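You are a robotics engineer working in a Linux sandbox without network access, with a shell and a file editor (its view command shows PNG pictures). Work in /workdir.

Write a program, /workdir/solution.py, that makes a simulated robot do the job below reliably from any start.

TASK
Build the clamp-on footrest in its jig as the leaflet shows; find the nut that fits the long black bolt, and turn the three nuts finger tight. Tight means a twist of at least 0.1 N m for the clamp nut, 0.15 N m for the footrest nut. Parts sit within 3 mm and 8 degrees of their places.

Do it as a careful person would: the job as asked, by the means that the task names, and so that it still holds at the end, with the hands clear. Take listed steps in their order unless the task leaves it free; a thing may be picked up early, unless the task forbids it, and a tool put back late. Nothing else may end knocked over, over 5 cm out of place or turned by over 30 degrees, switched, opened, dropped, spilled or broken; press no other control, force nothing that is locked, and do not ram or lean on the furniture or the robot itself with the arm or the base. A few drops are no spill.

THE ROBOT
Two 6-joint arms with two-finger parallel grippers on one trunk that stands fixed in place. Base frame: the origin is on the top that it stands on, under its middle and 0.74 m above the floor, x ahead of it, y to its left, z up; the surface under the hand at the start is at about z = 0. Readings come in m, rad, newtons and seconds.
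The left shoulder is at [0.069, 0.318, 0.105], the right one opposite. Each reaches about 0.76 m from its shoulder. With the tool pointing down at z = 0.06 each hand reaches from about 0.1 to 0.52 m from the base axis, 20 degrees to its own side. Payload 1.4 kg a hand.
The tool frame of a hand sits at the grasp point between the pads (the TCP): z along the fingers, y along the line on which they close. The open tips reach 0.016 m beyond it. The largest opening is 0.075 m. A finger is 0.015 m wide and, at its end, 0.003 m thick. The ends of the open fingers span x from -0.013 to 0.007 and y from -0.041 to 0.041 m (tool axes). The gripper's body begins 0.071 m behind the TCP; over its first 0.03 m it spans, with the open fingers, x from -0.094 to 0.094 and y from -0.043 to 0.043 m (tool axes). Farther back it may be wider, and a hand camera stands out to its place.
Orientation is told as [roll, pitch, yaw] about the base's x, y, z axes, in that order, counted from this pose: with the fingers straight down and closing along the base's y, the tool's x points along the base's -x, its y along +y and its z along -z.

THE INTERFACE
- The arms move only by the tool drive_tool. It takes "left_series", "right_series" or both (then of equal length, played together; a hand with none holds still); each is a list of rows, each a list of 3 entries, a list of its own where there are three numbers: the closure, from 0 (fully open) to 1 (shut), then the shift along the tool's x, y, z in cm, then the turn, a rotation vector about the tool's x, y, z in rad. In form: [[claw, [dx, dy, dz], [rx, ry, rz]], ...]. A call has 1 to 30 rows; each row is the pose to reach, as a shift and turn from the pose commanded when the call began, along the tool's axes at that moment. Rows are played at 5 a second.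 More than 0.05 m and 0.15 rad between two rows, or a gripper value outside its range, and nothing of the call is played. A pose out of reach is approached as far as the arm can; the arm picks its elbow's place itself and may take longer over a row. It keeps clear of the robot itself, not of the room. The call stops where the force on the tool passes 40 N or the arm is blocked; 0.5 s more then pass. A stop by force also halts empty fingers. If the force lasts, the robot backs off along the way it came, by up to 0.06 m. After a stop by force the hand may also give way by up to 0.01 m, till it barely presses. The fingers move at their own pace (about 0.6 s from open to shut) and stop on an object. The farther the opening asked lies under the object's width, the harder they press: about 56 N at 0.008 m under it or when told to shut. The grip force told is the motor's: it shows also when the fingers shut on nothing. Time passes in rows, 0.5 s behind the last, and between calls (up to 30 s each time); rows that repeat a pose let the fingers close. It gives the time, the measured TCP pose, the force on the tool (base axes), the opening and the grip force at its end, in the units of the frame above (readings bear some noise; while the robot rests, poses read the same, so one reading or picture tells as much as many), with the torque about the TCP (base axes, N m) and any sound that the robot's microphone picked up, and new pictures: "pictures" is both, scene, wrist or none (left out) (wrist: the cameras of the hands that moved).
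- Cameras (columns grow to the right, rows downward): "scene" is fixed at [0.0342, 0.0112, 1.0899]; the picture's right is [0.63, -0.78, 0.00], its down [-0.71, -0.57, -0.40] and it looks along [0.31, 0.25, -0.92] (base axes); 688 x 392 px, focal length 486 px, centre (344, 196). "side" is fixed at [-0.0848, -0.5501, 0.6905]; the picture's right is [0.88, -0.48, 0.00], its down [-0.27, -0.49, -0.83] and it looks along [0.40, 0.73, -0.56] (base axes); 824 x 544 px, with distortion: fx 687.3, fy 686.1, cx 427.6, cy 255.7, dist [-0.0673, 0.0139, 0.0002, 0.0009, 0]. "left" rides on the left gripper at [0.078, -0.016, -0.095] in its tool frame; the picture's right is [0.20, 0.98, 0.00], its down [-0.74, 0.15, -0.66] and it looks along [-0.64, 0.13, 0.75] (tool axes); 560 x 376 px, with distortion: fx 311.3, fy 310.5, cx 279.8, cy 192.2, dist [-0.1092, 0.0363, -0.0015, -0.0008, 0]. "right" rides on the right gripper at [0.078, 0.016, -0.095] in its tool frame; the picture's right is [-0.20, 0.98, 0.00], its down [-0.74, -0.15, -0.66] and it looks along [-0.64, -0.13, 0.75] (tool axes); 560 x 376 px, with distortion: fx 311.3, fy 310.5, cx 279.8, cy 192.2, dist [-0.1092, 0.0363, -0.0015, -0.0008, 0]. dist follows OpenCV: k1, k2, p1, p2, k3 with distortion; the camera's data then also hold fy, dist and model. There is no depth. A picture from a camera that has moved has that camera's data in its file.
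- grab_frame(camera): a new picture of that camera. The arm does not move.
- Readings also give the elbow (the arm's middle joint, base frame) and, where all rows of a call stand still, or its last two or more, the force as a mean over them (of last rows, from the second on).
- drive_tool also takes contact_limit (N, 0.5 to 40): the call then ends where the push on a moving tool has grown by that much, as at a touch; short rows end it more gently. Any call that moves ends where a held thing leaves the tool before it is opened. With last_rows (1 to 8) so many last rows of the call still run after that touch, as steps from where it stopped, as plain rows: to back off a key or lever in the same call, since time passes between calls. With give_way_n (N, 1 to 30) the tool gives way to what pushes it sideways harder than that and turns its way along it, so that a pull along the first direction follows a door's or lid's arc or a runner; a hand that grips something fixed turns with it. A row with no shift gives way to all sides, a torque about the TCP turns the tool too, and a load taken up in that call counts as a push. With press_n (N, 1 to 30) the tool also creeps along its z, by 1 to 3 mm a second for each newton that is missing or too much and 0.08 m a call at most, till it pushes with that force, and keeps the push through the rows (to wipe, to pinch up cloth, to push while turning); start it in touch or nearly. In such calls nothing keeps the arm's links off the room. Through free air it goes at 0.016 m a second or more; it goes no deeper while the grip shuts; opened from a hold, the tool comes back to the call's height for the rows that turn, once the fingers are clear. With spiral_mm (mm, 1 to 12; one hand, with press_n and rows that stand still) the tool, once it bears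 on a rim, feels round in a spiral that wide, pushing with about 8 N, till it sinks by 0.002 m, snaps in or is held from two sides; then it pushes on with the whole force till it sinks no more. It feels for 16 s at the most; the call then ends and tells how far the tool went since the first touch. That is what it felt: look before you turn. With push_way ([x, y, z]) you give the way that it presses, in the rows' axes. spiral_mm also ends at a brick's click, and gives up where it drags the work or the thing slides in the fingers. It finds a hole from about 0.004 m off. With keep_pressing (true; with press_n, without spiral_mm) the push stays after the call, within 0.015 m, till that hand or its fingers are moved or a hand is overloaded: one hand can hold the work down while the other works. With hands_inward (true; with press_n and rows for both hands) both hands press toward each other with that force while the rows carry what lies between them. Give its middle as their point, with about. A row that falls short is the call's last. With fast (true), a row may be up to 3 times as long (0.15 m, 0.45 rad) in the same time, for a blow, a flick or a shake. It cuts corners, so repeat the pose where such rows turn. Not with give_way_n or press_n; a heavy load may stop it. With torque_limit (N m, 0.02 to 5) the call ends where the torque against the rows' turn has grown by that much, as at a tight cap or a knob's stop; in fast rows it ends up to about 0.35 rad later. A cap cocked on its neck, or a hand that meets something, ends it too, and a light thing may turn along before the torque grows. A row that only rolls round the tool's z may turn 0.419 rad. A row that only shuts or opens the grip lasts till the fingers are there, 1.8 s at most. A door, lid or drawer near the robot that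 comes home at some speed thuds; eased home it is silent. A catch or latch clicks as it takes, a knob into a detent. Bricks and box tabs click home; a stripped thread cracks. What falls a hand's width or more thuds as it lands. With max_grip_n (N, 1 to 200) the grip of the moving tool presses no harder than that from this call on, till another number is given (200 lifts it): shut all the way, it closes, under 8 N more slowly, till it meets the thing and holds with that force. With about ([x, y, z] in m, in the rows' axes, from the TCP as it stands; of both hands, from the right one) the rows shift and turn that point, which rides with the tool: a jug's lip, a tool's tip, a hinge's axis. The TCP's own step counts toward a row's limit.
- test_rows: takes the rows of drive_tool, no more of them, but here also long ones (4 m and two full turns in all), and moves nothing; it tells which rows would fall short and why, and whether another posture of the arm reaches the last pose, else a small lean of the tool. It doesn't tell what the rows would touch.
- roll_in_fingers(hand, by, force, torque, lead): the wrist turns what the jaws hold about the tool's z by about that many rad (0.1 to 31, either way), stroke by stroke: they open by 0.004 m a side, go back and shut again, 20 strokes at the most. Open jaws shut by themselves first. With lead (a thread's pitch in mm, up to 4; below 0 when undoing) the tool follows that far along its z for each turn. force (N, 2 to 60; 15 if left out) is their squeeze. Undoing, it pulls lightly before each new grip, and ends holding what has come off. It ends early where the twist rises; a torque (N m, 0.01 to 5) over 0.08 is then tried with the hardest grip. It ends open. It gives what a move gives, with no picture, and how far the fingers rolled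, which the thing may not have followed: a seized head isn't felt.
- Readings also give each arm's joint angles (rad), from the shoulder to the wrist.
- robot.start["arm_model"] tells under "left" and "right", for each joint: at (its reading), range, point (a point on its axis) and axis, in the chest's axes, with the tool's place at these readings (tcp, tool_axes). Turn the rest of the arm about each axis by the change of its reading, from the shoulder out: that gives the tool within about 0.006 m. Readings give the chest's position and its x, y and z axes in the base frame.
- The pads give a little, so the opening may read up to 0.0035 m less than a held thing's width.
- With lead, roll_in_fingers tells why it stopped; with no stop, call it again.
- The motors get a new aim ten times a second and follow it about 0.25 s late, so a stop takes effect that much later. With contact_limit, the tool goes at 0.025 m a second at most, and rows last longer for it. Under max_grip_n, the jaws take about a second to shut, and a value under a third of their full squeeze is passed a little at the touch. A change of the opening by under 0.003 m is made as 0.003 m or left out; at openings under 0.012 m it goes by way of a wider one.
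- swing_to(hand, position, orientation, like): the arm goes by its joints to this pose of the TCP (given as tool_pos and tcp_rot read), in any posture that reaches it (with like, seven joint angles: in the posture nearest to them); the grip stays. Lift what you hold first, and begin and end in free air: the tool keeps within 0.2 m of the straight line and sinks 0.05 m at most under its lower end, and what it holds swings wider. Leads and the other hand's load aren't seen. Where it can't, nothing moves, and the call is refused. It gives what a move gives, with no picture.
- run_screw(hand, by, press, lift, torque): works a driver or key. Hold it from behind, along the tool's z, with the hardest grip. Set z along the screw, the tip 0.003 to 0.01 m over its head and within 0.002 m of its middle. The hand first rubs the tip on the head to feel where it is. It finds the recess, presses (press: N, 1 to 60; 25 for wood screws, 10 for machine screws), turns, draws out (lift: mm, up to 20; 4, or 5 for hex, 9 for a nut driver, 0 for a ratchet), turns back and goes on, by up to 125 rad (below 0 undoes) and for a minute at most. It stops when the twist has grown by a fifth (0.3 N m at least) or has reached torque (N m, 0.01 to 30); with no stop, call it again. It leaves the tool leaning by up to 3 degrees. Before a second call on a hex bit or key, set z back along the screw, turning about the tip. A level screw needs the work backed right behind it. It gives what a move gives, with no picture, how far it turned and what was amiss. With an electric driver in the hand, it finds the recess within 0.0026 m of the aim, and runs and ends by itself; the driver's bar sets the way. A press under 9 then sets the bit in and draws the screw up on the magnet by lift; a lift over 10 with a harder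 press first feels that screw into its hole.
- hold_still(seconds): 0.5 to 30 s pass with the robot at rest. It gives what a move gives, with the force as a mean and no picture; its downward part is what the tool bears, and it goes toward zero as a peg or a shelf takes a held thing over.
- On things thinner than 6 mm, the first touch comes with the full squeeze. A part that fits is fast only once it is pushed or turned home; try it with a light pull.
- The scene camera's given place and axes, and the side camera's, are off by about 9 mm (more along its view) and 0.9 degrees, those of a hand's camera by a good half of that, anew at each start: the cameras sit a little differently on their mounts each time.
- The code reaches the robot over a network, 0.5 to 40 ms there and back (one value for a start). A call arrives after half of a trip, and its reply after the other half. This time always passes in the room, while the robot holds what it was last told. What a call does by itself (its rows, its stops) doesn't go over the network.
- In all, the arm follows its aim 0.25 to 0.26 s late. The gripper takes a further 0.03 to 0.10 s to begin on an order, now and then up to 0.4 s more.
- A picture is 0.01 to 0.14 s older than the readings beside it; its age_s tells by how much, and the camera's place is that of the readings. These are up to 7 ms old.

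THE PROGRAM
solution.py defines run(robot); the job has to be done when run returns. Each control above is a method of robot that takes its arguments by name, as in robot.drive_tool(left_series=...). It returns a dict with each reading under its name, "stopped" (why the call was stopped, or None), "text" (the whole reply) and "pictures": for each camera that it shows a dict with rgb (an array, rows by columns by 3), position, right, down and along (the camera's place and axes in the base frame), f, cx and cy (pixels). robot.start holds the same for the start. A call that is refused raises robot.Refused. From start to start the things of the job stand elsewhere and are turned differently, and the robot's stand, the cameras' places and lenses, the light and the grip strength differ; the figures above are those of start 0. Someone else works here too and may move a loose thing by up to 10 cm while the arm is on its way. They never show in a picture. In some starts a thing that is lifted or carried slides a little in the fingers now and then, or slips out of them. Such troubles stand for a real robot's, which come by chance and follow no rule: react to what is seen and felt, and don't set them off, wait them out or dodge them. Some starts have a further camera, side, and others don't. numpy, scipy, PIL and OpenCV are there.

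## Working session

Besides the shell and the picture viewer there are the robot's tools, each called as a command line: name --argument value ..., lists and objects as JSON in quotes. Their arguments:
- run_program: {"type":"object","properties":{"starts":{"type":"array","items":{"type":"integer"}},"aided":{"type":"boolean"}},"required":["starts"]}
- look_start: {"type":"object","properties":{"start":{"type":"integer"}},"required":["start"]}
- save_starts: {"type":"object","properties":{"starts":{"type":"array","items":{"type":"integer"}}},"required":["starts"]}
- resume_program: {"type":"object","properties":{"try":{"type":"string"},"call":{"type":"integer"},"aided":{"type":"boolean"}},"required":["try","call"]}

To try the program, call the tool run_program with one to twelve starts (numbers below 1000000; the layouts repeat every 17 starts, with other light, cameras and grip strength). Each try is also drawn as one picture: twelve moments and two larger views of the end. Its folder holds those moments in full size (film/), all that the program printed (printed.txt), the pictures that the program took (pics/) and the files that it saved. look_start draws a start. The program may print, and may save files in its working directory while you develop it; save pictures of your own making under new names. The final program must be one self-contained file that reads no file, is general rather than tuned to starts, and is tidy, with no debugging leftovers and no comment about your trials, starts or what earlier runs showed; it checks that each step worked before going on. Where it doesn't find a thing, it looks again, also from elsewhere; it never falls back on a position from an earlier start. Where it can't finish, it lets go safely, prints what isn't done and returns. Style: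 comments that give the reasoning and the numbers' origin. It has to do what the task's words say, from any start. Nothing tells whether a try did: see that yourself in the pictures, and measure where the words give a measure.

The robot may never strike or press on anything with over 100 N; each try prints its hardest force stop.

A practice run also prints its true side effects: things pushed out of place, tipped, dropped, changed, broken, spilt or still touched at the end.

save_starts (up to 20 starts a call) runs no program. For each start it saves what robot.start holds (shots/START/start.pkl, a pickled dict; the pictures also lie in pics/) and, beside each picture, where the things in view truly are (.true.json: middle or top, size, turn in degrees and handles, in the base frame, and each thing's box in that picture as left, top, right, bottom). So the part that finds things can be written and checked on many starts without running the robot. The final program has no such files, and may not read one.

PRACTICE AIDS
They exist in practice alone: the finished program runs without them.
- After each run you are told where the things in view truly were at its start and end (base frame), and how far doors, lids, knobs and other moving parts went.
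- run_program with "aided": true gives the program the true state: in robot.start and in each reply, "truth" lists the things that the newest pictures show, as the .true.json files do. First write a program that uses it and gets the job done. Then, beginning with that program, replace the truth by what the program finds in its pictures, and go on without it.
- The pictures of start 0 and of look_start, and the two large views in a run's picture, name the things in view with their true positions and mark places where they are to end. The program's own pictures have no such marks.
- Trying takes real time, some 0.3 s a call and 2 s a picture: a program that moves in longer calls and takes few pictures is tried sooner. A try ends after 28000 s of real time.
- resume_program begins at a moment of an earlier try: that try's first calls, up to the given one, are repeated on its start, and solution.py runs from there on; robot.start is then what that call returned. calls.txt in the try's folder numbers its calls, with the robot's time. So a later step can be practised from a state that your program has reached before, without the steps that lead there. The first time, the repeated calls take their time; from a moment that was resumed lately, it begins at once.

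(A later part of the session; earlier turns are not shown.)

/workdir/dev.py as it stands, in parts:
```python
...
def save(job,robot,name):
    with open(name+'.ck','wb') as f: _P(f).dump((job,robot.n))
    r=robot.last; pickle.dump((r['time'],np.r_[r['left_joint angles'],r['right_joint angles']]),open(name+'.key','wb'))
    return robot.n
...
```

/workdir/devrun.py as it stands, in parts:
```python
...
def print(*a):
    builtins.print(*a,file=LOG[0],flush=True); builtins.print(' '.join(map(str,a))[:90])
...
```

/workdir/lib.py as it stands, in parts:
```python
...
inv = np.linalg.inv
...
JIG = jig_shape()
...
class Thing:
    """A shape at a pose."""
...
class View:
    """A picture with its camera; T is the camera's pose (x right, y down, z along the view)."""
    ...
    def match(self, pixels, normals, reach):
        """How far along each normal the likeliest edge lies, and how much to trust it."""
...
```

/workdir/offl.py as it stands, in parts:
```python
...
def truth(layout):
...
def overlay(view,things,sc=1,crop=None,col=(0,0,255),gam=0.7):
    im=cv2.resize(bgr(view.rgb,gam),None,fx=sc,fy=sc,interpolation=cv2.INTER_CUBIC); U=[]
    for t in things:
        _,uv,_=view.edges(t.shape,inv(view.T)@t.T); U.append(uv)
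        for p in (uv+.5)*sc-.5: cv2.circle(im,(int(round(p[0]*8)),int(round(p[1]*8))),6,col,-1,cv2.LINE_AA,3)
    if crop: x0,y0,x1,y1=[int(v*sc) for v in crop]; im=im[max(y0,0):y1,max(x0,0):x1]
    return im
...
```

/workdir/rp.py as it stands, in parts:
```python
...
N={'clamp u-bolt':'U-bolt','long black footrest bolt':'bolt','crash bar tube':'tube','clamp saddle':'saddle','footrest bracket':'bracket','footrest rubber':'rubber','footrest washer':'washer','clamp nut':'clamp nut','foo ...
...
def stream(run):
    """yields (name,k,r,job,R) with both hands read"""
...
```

View /workdir/v/a.png

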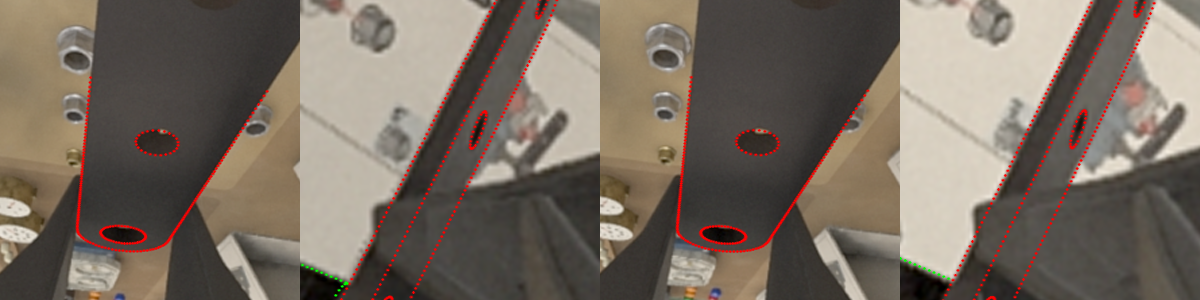

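```bash
cd /workdir; for r in runs/026_start*; do echo "== $r"; sed -n '/checkpoint 4/,/checkpoint 5/p' $r/notes.txt | grep -v "sight\|miss \|inspect\|block\|over\|held\| at \|checkpoint\|seated" | sed 's/  caught \(\[[^]]*\]\) \([0-9]\).*/c\2\1/; s/  in \(.\)[a-z]* \[[^]]*\] /\1/; s/ down \([0-9]\) \(\[[^]]*\]\).*/down\2/; s/Trouble: the left hand has/TR/' | tr '\n' ' ' | cut -c1-520; echo; done
```

```text
== runs/026_start52
bracket plan 0.32 pitch -0.4 [-13.4,-0.0,12.7] T[-0.1,0.2,1.7] T[-0.3,0.6,2.2] down[0.2,0.8,0.1] 

== runs/026_start53
bracket plan 0.40 pitch -0.7 [4.6,0.0,12.0] T[-0.6,-0.7,2.8] T[-0.5,-0.2,0.7] down[-0.1,0.7,-0.2] 

== runs/026_start54
bracket plan 0.79 pitch -0.6 [23.3,0.0,12.4] T[-0.9,0.0,0.3] c0[-0.7,-1.3,9.1] c1[-0.8,-1.7,9.1] T[-0.2,0.4,0.6] down[1.0,0.1,-0.3] 

== runs/026_start55
bracket plan 0.21 pitch -0.5 [5.8,0.0,12.6] T[0.5,0.0,2.1] T[-0.0,0.4,1.9] down[0.1,0.9,-0.2] 

== runs/026_start64
bracket plan 0.32 pitch -0.4 [-13.4,-0.0,12.7] T[1.3,0.3,1.9] T[-0.3,-0.6,1.0] down[0.2,0.1,0.3] 

== runs/026_start65
bracket plan 1.14 pitch -0.5 [23.8,0.0,12.6] c0[3.4,-3.1,5.8] c1[3.3,-2.4,5.3] F[-2.6,0.7,-6.2] c0[2.3,-1.6,5.6] c1[2.1,-1.6,5.0] F[-2.6,0.6,-6.2] c0[0.9,-1.6,5.1] c1[0.9,-1.8,4.5] F[-3.2,1.3,-6.1] c0[2.1,-0.9,5.4] c1[2.8,-1.5,5.0] F[-2.0,0.5,-5.9] c0[-0.2,-0.1,5.6] c1[0.9,-0.5,5.2] F[-1.7,0.7,-5.9] c0[1.5,-0.4,5.5] c1[0.5,-0.5,5.1] F[-2.5,-0.1,-5.9] c0[0.5,-0.6,5.8] c1[1.9,-1.4,5.6] F[-2.4,0.7,-6.3] T[0.0,0.0,1.0] c0[1.3,-0.5,9.5] c1[1.2,-0.1,9.6] c2[1.3,-0.4,9.5] TR come down on something put down bracket [179.1,

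== runs/026_start66

== runs/026_start67
bracket plan 0.17 pitch -0.5 [-3.2,0.0,12.6] T[-0.5,-1.4,1.4] T[0.1,-0.5,1.5] down[-0.3,0.7,0.1] 

== runs/026_start68
bring left bracket 1.86 lean 0.55 put down bracket [178.9,534.3,8.4] 0.43 bracket plan 1.32 pitch -0.5 [-21.8,-0.0,16.1] T[-0.0,0.7,1.3] T[-0.9,1.0,2.9] down[0.6,0.3,0.9] 

== runs/026_start73
bracket plan 1.14 pitch -0.5 [23.8,0.0,12.6] Trouble: the bracket has moved seek bracket 0.14 4 [('[171.9,105.4,3.0]', 1.05), ('[183.8,106.1,15.0]', 0.43), ('[337.1,154.8,15.0]', 0.37)] bracket plan 1.55 pitch -0.5 [23.8,0.0,16.1] c0[0.0,-0.4,5.5] c1[1.0,-0.3,5.2] F[-3.3,-0.8,-5.6] c0[-0.2,-1.7,5.3] c1[0.2,-1.3,5.0] F[-0.7,0.5,-5.5] c0[0.8,-1.0,5.6] c1[0.9,-0.1,5.0] F[-4.5,-0.3,-5.7] c0[-0.6,0.0,5.1] c1[1.5,-1.1,5.0] F[-0.8,-0.0,-5.4] c0[-0.8,0.4,5.2] c1[-0.0,-0.1,4.8] F[-1.6,-0.9,-5.7] c0[0.9,-1.3,5.4] c1[2.1,-1.8

== runs/026_start74
bracket plan 1.01 pitch 0.5 [-26.9,0.0,16.0] T[-0.0,-0.6,1.4] T[-0.2,-0.2,1.1] down[0.6,0.4,-0.4] 

== runs/026_start80
bracket plan 1.90 pitch -0.7 [4.6,0.0,15.5] Trouble: the fingers missed the bracket: they read 0.0 mm seek bracket 0.14 5 [('[205.3,71.8,9.3]', 0.81), ('[264.8,79.6,3.0]', 0.24), ('[212.1,81.4,15.0]', 0.18)] bracket plan 1.36 pitch -0.6 [14.3,0.0,15.9] c0[2.4,-1.4,4.9] c1[2.5,-1.0,4.8] T[-1.2,-0.1,-0.8] T[-1.2,0.1,-1.2] down[-0.1,0.6,-0.1] 
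```

```bash
cd /workdir; cat > t35.py <<'E'
from rp import *; mm=lib.mm
def r1(v): return ','.join('%.1f'%x for x in np.asarray(v)*1000)
for run in sys.argv[2:]:
    run='runs/026_start'+run; J=truth(int(run.split('start')[1]))[1]; prev=None; c=0
    for n,k,r,job,R in stream(run):
        if n=='note:sight2' and k['part'][0]=='bracket':
            T={N[t['name']]:t for t in R.last.get('truth',[]) if t['name'] in N}
            if k['things'][-1][0]!='bolt' or 'bolt' not in T or 'bracket' not in T: continue
            a=np.radians(T['bracket']['yaw']); hole=np.array(T['bracket']['centre'])-J+.0455*np.array([np.cos(a),np.sin(a),0])
            b=np.array(T['bolt']['centre'])-J; top=b+(b-(0,-.045,0))*1.0
            G=inv(job.jig.T); eh=(G@k['part'][1]@(.0455,0,0,1))[:2]; et=(G@k['things'][-1][1]@(0,0,.105,1))[:2]
            cam=(G@k['cameras'][1])[:3,3]-(0,-.045,.15)
            cur='true hole %s bolt %s t%d | est hole %s top %s'%(r1(hole[:2]),r1(b[:2]),T['bolt']['tilt'],r1(eh),r1(et))
            if k['touching']:
                print(run[-2:],prev,'-> z%.0f'%((G@k['part'][1])[2,3]*1000),'cam',np.round(cam*100) if not c else ''); c+=1
                if c>=int(sys.argv[1]): break
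            prev=cur
E
python3 t35.py 9 65 73; python3 t35.py 1 52 53 54 55 64 67 68 74 80
```

```text
65 true hole -2.0,-46.5 bolt -0.0,-45.0 t0 | est hole -1.3,-45.7 top -1.4,-45.1 -> z151 cam [-26.  -8.   7.]
65 true hole -3.0,-46.5 bolt -0.0,-45.0 t0 | est hole -1.4,-45.3 top -1.4,-45.3 -> z151 cam 
65 true hole -1.0,-46.5 bolt -0.0,-45.0 t0 | est hole -0.3,-45.8 top -1.4,-45.4 -> z151 cam 
65 true hole -3.0,-46.5 bolt -0.0,-45.0 t0 | est hole -2.2,-45.1 top -1.4,-45.4 -> z151 cam 
65 true hole -1.0,-48.5 bolt -0.0,-45.0 t0 | est hole 0.1,-47.6 top -1.4,-45.5 -> z151 cam 
65 true hole -3.0,-45.5 bolt -0.0,-45.0 t0 | est hole -1.2,-44.3 top -1.4,-45.5 -> z151 cam 
65 true hole -4.0,-48.5 bolt -0.0,-45.0 t0 | est hole -3.1,-47.5 top -1.7,-45.3 -> z151 cam 
65 true hole -2.0,-45.5 bolt -0.0,-45.0 t0 | est hole -0.5,-44.8 top -1.6,-45.5 -> z145 cam 
65 true hole -2.0,-46.5 bolt -0.0,-45.0 t0 | est hole -1.9,-46.3 top -1.6,-45.6 -> z151 cam 
73 true hole -2.0,-46.5 bolt -0.0,-45.0 t0 | est hole -0.1,-45.1 top -0.3,-45.1 -> z151 cam [-26.  -9.   7.]
73 true hole -4.0,-47.5 bolt -0.0,-45.0 t0 | est hole -0.5,-45.8 top -0.5,-45.1 -> z150 cam 
73 true hole -2.0,-46.5 bolt -0.0,-45.0 t0 | est hole 1.0,-44.9 top -0.6,-45.2 -> z151 cam 
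73 true hole -7.0,-47.5 bolt -0.0,-45.0 t0 | est hole -2.9,-44.8 top -0.8,-45.1 -> z150 cam 
73 true hole -3.0,-47.5 bolt -0.0,-45.0 t0 | est hole 0.5,-45.3 top -0.8,-45.0 -> z151 cam 
73 true hole -5.0,-45.5 bolt -0.0,-45.0 t0 | est hole -1.7,-43.8 top -0.9,-45.0 -> z150 cam 
73 true hole -5.8,-49.5 bolt -0.0,-45.0 t0 | est hole -1.3,-47.5 top -1.0,-45.1 -> z150 cam 
73 true hole -4.0,-45.5 bolt -0.0,-45.0 t0 | est hole -0.2,-43.6 top -1.0,-45.3 -> z150 cam 
73 true hole -6.8,-48.5 bolt -0.0,-45.0 t0 | est hole -2.5,-45.9 top -1.1,-45.3 -> z150 cam 
52 true hole 1.0,-44.5 bolt -0.0,-45.0 t0 | est hole 0.3,-44.0 top 0.3,-44.6 -> z144 cam [-17. -27.   3.]
53 true hole -1.0,-44.5 bolt -0.0,-45.0 t0 | est hole -1.4,-44.5 top -1.0,-44.9 -> z143 cam [ -3. -11.  26.]
54 true hole -0.0,-45.5 bolt -0.0,-45.0 t0 | est hole -0.4,-44.6 top -0.4,-44.1 -> z145 cam [ -5. -18.  16.]
55 true hole -0.0,-46.5 bolt -0.0,-45.0 t0 | est hole 0.3,-45.8 top 0.5,-45.5 -> z143 cam [-19. -14.  12.]
64 true hole -0.0,-44.5 bolt -0.0,-45.0 t0 | est hole 0.5,-43.6 top 0.4,-44.6 -> z144 cam [-17. -26.   3.]
67 true hole 0.0,-44.5 bolt 0.0,-45.0 t0 | est hole -0.1,-44.1 top -0.4,-44.5 -> z144 cam [ -5. -17.  23.]
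68 true hole -0.0,-44.5 bolt -0.0,-45.0 t0 | est hole 0.6,-44.3 top 0.8,-44.6 -> z144 cam [-17. -26.   3.]
74 true hole -0.0,-45.5 bolt -0.0,-45.0 t0 | est hole 0.3,-44.8 top 0.2,-44.3 -> z144 cam [ -4. -17.   4.]
80 true hole -1.0,-45.5 bolt -0.0,-45.0 t0 | est hole -0.7,-44.7 top -0.8,-44.2 -> z146 cam [-23.  -7.  19.]
```

```bash
cd /workdir; python3 - <<'E'
import glob,re,collections
C=collections.defaultdict(list)
for f in sorted(glob.glob('runs/026*/notes.txt')):
    kind=None
    for l in open(f):
        m=re.match(r'(\S.*) plan ',l)
        if m: kind=m[1]; C[kind].append(f[14:16]+':')
        if l.startswith('  in '): C[kind][-1]+=l[5]
for k,v in C.items(): print(k,' '.join(x for x in v if x[3:] not in('T','TT')),len(v))
E
cat > t36.py <<'E'
from rp import *
ims=[]
for run in sys.argv[2:]:
  for n,k,r,job,R in stream('runs/026_start'+run):
    if n=='note:sight2' and k['part'][0]==sys.argv[1]:
        th=[Thing(*k['part'])]+[Thing(a,T,JIG if a=='jig' else None) for a,T in k['things']]
        for side,C in zip(('left','right'),k['cameras']):
            v=View(R.pics[side]['pictures'][side]); v.T=C; ims.append(cv2.resize(overlay(v,th[:2]),None,fx=.7,fy=.7,interpolation=cv2.INTER_AREA))
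        break
save(ims,2)
E
python3 t36.py bracket 65 52
```

```text
bolt 80:FFFFFFFT 11
U-bolt  11
tube 67: 12
saddle 54: 12
bracket 65:FFFFFFFT 65:FT 65:FFFFFFFT 73: 73:FFFFFFFFF 73: 73: 73:FFFFFTT 80: 18
clamp nut 53: 54:FFT 80: 22
rubber  10
washer 74: 74: 74: 12
footrest nut 54: 9
```

View /workdir/v/a.png

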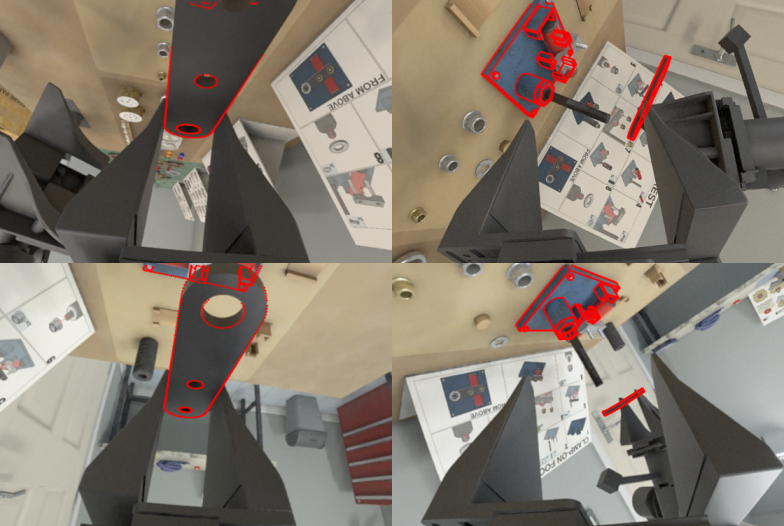

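```bash
cd /workdir; sed -n '/does not go in/,/checkpoint 5/p' runs/026_start73/notes.txt | grep -v "sight\|miss \|caught" | cut -c1-175 | head -32; echo; cat runs/026_start66/notes.txt | cut -c1-170 | head -30
```

```text
Trouble: the bracket does not go in
put down bracket [174.8,99.4,0.0] 0.0
 held 0.80 0.79 0.0 -0.5
inspect bracket 3 [0.78] bracket [174.8,98.1,0.0] 0.0
bracket plan 1.55 pitch -0.5 [23.8,0.0,16.1]
 over 0.58 [2.5,-4.5,0.0]
 at [-0.1,-0.5,3.9] 0.4
Trouble: the left arm stopped: stopped in row 1 (left hand): the force on the tool passed its limit at 40 N (the readings are from after the stop); the commanded pose is now t
inspect bracket 3 [0.77] bracket [175.2,98.0,0.0] 0.0
bracket plan 2.06 pitch -0.4 [6.4,0.0,16.2]
 over 0.61 [2.5,-4.5,0.0]
 at [0.4,-1.1,3.6] 0.4
Trouble: the left arm stopped: stopped in row 1 (left hand): the force on the tool passed its limit at 40 N (the readings are from after the stop); the commanded pose is now t
inspect bracket 3 [0.76] bracket [176.7,97.7,0.0] 0.0
seek bracket 0.14 5 []
seek bracket 0.28 17 [('[99.7,261.1,15.0]', 0.41), ('[329.9,-147.9,13.0]', 0.38), ('[234.9,406.4,3.0]', 0.36)]
inspect bracket 3 [0.21] bracket [87.7,262.5,15.0] 1.57
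inspect bracket 3 [0.26] bracket [319.9,-146.3,6.7] 0.47
inspect bracket 3 [0.18] bracket [233.5,410.2,0.0] 0.0
seek bracket 0.5 35 [('[445.4,489.0,13.0]', 0.42), ('[218.9,554.3,3.0]', 0.41), ('[257.1,545.8,13.0]', 0.37)]
inspect bracket 3 [0.16] bracket [451.6,497.8,-0.0] 0.0
inspect bracket 3 [0.25] bracket [216.1,555.9,0.0] 0.0
inspect bracket 3 [0.27] bracket [267.6,553.9,6.4] 0.45
bring left bracket 0.37 lean 0.10
 over 0.61 [1.5,-2.0,0.0]
 at [-0.5,1.1,3.1] 0.5
 held 0.75 0.54 3.5 -0.5
put down bracket [298.2,443.8,0.0] 0.0
 held 0.74 0.54 2.0 -0.5
inspect bracket 3 [0.8] bracket [298.0,444.6,-0.0] 0.0
bracket plan 1.43 pitch 0.5 [27.1,0.0,16.0]
 over 0.68 [1.0,-0.5,0.0]

calibrated 14 0.44
near bolt [('[118.8,253.7,52.5]', np.float32(0.48406503))]
calibrated 10 0.56
checkpoint 0 call 90
inspect bolt 3 [0.17] bolt [189.1,224.6,0.0] 0.0
seek bolt 0.14 5 [('[207.9,76.7,7.9]', 0.46), ('[304.2,148.8,7.9]', 0.44), ('[176.5,78.5,7.9]', 0.43)]
inspect bolt 3 [0.23] bolt [215.8,135.8,9.8] 1.61
inspect bolt 3 [0.33] bolt [353.0,146.1,9.8] 1.61
inspect bolt 3 [0.27] bolt [167.9,122.8,9.8] 1.61
seek bolt 0.28 15 [('[117.8,252.8,52.5]', 0.75), ('[324.2,396.7,7.9]', 0.44), ('[97.5,113.1,52.5]', 0.39)]
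inspect bolt 3 [0.7] bolt [116.8,253.7,-0.0] 0.0
bring left bolt 3.08 lean 0.40
Trouble: the left arm stopped: out of reach
inspect bolt 3 [0.69] bolt [117.1,253.3,-0.0] 0.0
inspect bolt 3 [0.69] bolt [116.7,253.0,-0.0] 0.0
Trouble: the bolt is out of reach
inspect bolt 3 [0.69] bolt [117.7,253.7,0.0] 0.0
bring left bolt 1.57 lean 0.30
 over 0.55 [-0.5,-0.5,0.0]
 at [0.4,-0.8,2.1] 0.7
Trouble: the fingers missed the bolt: they read 39.4 mm
Trouble: the left arm stopped: out of reach
Trouble: the left arm stopped: out of reach
FAILED bolt given up after 5 tries
Trouble: the left arm stopped: out of reach
Trouble: the left arm stopped: out of reach
Trouble: the left arm stopped: out of reach
Trouble: the left arm stopped: out of reach
Trouble: the left arm stopped: out of reach
```

```bash
cd /workdir; sed -n '/checkpoint 8/,$p' runs/026_start74/notes.txt | cut -c1-175 | head -40; echo; sed -n '/checkpoint 9/,$p' runs/026_start64/notes.txt | cut -c1-170 | head -30
```

```text
checkpoint 8 call 761
inspect washer 3 [0.84 0.33 0.37 0.35] washer [378.2,15.8,-0.0] 0.0
washer plan 0.34 pitch -0.3 [-1.5,0.0,15.9]
 over 0.77 [0.0,0.0,0.0]
 at [0.1,0.3,6.4] 0.2
Trouble: something is in the fingers' way at the washer
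inspect washer 3 [0.86 0.32 0.38 0.32] washer [378.2,14.8,0.0] 0.0
washer plan 0.35 pitch -0.3 [-1.5,0.0,15.9]
 over 0.76 [1.5,-0.5,0.0]
 at [-2.3,0.3,9.5] 0.2
Trouble: something is in the fingers' way at the washer
inspect washer 3 [0.84 0.29 0.31 0.28] washer [378.5,15.2,-0.0] 0.0
inspect footrest nut 3 [0.4  0.62 0.43 0.56] footrest nut [458.0,-50.8,0.0] 0.0
inspect oversize nut 3 [0.53 0.55 0.67 0.45] oversize nut [317.1,3.2,0.0] 0.0
inspect undersize nut 3 [0.39 0.46 0.33 0.64] undersize nut [317.1,-56.6,-0.0] 0.0
seek washer 0.14 5 [('[259.0,124.0,6.9]', 0.2), ('[251.0,78.5,9.6]', 0.14), ('[425.8,167.9,10.6]', 0.13)]
seek washer 0.28 16 [('[346.9,-280.8,7.3]', 0.64), ('[342.0,-202.3,11.5]', 0.62), ('[361.4,-284.1,8.9]', 0.58)]
inspect washer 3 [0.38 0.19 0.23 0.16] washer [351.7,-277.7,5.7] 0.34
 block [(np.float64(0.38), '[14.4,-412.8]')]
inspect washer 3 [0.38 0.2  0.21 0.23] washer [345.3,-272.6,7.6] 0.54
bring right washer 0.33 lean 0.35
 over 0.34 [1.5,-3.0,0.0]
Trouble: the right hand has come down on something
inspect washer 3 [0.45 0.19 0.22 0.19] washer [340.5,-266.9,7.5] 0.56
inspect washer 3 [0.48 0.21 0.23 0.18] washer [335.6,-268.8,7.5] 0.56
bring right washer 0.34 lean 0.37
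 over 0.31 [2.5,-5.0,0.0]
 at [-3.0,2.0,7.4] 3.2
Trouble: something is in the fingers' way at the washer
inspect washer 3 [0.45 0.19 0.21 0.14] washer [333.6,-265.2,6.8] 0.56
washer plan 1.86 pitch -1.2 [-9.0,0.0,11.2]
 over 0.49 [-1.5,2.0,0.0]
 at [-1.4,2.8,-0.2] 3.0
Trouble: the fingers missed the washer: they read 0.0 mm
FAILED washer given up after 5 tries

checkpoint 9 call 789
inspect footrest nut 3 [0.42 0.67 0.45 0.57] footrest nut [112.7,374.0,0.0] 0.0
inspect footrest nut 3 [0.41 0.6  0.46 0.57] footrest nut [115.7,374.4,-0.0] 0.0
Trouble: the footrest nut is out of reach
inspect footrest nut 3 [0.49 0.69 0.49 0.59] footrest nut [112.8,373.5,0.0] 0.0
inspect footrest nut 3 [0.39 0.6  0.45 0.58] footrest nut [115.4,374.4,-0.0] 0.0
Trouble: the footrest nut is out of reach
inspect footrest nut 3 [0.47 0.69 0.47 0.59] footrest nut [113.3,373.6,0.0] 0.0
inspect footrest nut 3 [0.4  0.61 0.46 0.58] footrest nut [115.4,374.1,-0.0] 0.0
Trouble: the footrest nut is out of reach
inspect footrest nut 3 [0.46 0.67 0.48 0.58] footrest nut [113.1,373.7,-0.0] 0.0
inspect footrest nut 3 [0.43 0.62 0.45 0.57] footrest nut [115.3,374.5,-0.0] 0.0
Trouble: the footrest nut is out of reach
inspect footrest nut 3 [0.47 0.66 0.49 0.57] footrest nut [112.8,372.5,0.0] 0.0
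bring left footrest nut 1.03 lean 0.30
 over 0.71 [1.5,0.0,0.0]
 at [-0.9,-0.6,2.2] 0.7
 held 0.18 0.14 4.0 -0.5
put down footrest nut [199.0,522.6,0.0] 0.0
Trouble: the left arm stopped: stopped in row 17 (left hand): the held thing left the tool; the commanded pose is now the measured one
FAILED footrest nut given up after 5 tries
TROUBLE dropped at [200.4,523.9,71.2]
```

```bash
cd /workdir; ls; wc -l src/*.py; cat mk.sh; cat devrun.py; cat cfg.py; cat dev.py | head -80; ls runs | tail -20
```

```text
__pycache__
build.py
cfg.py
dev.py
devrun.py
e.py
e1.py
e2.py
e3.py
e4.py
ed.py
edge.py
exp1.py
exp2.py
exp3.py
exp4.py
exp5.py
exp6.py
fingfit.py
jigfit.py
k1.py
k2.py
k3.py
k4.py
k5.py
kin.py
kinfit.py
lib.py
mk.sh
mont.py
o1
off.py
offl.py
old
p1.py
p2.py
p3.py
p4.py
p5.py
partfit.py
pics
rp.py
runs
ry.py
selfit.py
selfm.pkl
selfx.npy
shapefit.py
shapes.py
shots
solution.py
src
start0
t.py
t10.py
t11.py
t12.py
t13.py
t14.py
t15.py
t16.py
t17.py
t18.py
t19.py
t2.py
t20.py
t21.py
t22.py
t23.py
t24.py
t25.py
t26.py
t27.py
t28.py
t29.py
t3.py
t30.py
t31.py
t32.py
t33.py
t34.py
t35.py
t36.py
t4.py
t5.py
t6.py
t7.py
t8.py
t9.py
tr.py
truthtab.py
v
vis.py
    88 src/a_geom.py
   202 src/b_shapes.py
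    78 src/c_arm.py
   216 src/d_view.py
   307 src/e_hand.py
   249 src/f_plan.py
   165 src/g_calib.py
   268 src/h_find.py
   167 src/i_grip.py
   339 src/j_work.py
   468 src/k_job.py
  2547 total
#!/bin/bash
# mk.sh [resume checkpoint or -] [last step] [hook]
cd /workdir; r=None; [ -n "$1" ] && [ "$1" != - ] && r="'$1'"
printf "\nRESUME=$r\nLAST=${2:-10}\ndef HOOK(job): ${3:-pass}\n" > cfg.py; python3 build.py devrun.py cfg.py; python3 -c "import ast;ast.parse(open('solution.py').read())"


import sys,time,pickle,os,traceback,builtins; sys.path.insert(0,'/workdir')
import dev
LOG=[]
def note(*a,**k):
    builtins.print(*a,**k,file=LOG[0],flush=True)
    if a and str(a[0]).startswith(('TROUBLE','bring')): builtins.print(str(a[0]),*a[1:])
def print(*a):
    builtins.print(*a,file=LOG[0],flush=True); builtins.print(' '.join(map(str,a))[:90])
def mm(v): return str(np.round(np.asarray(v)*1000,1).tolist()).replace(' ','')
def run(robot):
    LOG[:]=[open('notes.txt','w')]
    robot=dev.Log(robot); np.set_printoptions(suppress=True,linewidth=200)
    try:
        if robot.start['time']>1:
            ck=dev.which(robot.start,RESUME); print('resumed',ck); job=dev.restore(ck,robot,globals()); first=int(ck.split('/s')[1]); dev.upgrade(job,first)
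        else:
            job=Job(robot); job.set_up(); first=0; note('checkpoint 0 call',dev.save(job,robot,'s0'))
        HOOK(job)
        for i in range(first,LAST):
            job.do(job.steps[i]); note('checkpoint',i+1,'call',dev.save(job,robot,'s%d'%(i+1)))
        print('DONE')
    except Trouble as t: print('FAILED',[s.kind for s in job.steps if not s.done][0],t)
    except Exception: builtins.print(traceback.format_exc()[-330:]); return
    job.withdraw()

RESUME=None
LAST=10
def HOOK(job): pass
import pickle,time,numpy as np
from kin import *
class Log:
    """records every call and reply"""
    def __init__(s,robot):
        s.r=robot; s.start=robot.start; s.Refused=robot.Refused; s.f=open('log.pkl','wb'); s.n=0; s.last=robot.start
        pickle.dump(('start',{},robot.start),s.f); s.f.flush()
    def __getattr__(s,name):
        def f(**k):
            t=time.time()
            s.n+=1
            r=getattr(s.r,name)(**k)
            if 'left_joint angles' in r: s.last=r
            r2=dict(r); r2['_real']=time.time()-t; r2['_n']=s.n
            pickle.dump((name,k,r2),s.f); s.f.flush()
            return r
        return f
    def note(s,tag,**k): pickle.dump(('note:'+tag,k,{}),s.f); s.f.flush()
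def load(p):
    L=[]
    with open(p+'/log.pkl','rb') as f:
        while True:
            try: L.append(pickle.load(f))
            except EOFError: break
    return L
class H:
    def __init__(s,robot,hand):
        s.r=robot; s.h=hand; s.arm=Arm(robot.start,hand); s.last=robot.start; s.claw=0; s.cp=None
    @property
    def p(s): return np.array(s.last[s.h+'_tool_pos'])
    @property
    def R(s): return rpy2R(s.last[s.h+'_tcp_rot'])
    @property
    def q(s): return np.array(s.last[s.h+'_joint angles'])[IDX]
    def swing(s,p,R):
        s.last=s.r.swing_to(hand=s.h,position=[float(x) for x in p],orientation=[float(x) for x in R2rpy(R)]); s.cp=np.array(p,float); s.cR=R
        s.r.note('cmd',p=s.cp,R=s.cR)
    def path(s,poses,**k):
        rows=[[s.claw,(100*s.cR.T@(p-s.cp)).tolist(),Rot.from_matrix(s.cR.T@R).as_rotvec().tolist()] for p,R in poses]
        s.last=s.r.drive_tool(**{s.h+'_series':rows},**k); s.cp=np.array(poses[-1][0],float); s.cR=poses[-1][1]
        s.r.note('cmd',p=s.cp,R=s.cR)
        return s.last
    def go(s,p,R,step=0.03,astep=0.12,hold=0,**k):
        p=np.array(p,float); w=Rot.from_matrix(R@s.cR.T).as_rotvec()
        n=min(30-hold,int(max(1,np.ceil(np.linalg.norm(p-s.cp)/step),np.ceil(np.linalg.norm(w)/astep))))
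        return s.path([(s.cp+(p-s.cp)*i/n,rv(w*i/n)@s.cR) for i in range(1,n+1)]+[(p,R)]*hold,**k)
    def look(s): return s.r.grab_frame(camera=s.h)['pictures'][s.h]
import io,sys
class _P(pickle.Pickler):
    def persistent_id(s,o):
        if isinstance(o,Log): return ('robot',)
        if isinstance(o,type) and o.__name__ in('Job','Hand','Arm','Bench','Thing','Shape','View','Step'): return ('class',o.__name__)
        if type(o).__name__=='Shape':
            g=type(o).__init__.__globals__
            for k,v in [*g['SHAPES'].items(),('jig',g['JIG'])]:
                if v is o: return ('shape',k)
def save(job,robot,name):
    with open(name+'.ck','wb') as f: _P(f).dump((job,robot.n))
    r=robot.last; pickle.dump((r['time'],np.r_[r['left_joint angles'],r['right_joint angles']]),open(name+'.key','wb'))
    return robot.n
def restore(path,robot,g):
    class U(pickle.Unpickler):
        def persistent_load(s,p):
            if p[0]=='robot': return robot
            if p[0]=='class': return g[p[1]]
            return g['JIG'] if p[1]=='jig' else g['SHAPES'][p[1]]
    job,n=U(open('/workdir/runs/'+path+'.ck','rb')).load()
    if robot is not None: robot.n=n
    return job

def which(start,prefix):
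    import glob
    q=np.r_[start['left_joint angles'],start['right_joint angles']]; best=[]
    for f in glob.glob('/workdir/runs/%s*/s*.key'%(prefix or '')):
        t,k=pickle.load(open(f,'rb')); best.append((round(np.abs(k-q).sum()+abs(t-start['time'])/100,2),f[14:-4]))
    return min(best)[1]
def upgrade(job,first):
    if not hasattr(job,'failed'):
        job.failed=[]; job.last_seen={}; job.lying=None
        for i,s in enumerate(job.steps): s.aim=s.thing.T if s.thing else None; s.stuck=False; s.done=i<first
023_start49
023_start50
023_start51
023_start56
023_start57
023_start63
024_start57
025_start50
026_start52
026_start53
026_start54
026_start55
026_start64
026_start65
026_start66
026_start67
026_start68
026_start73
026_start74
026_start80
```

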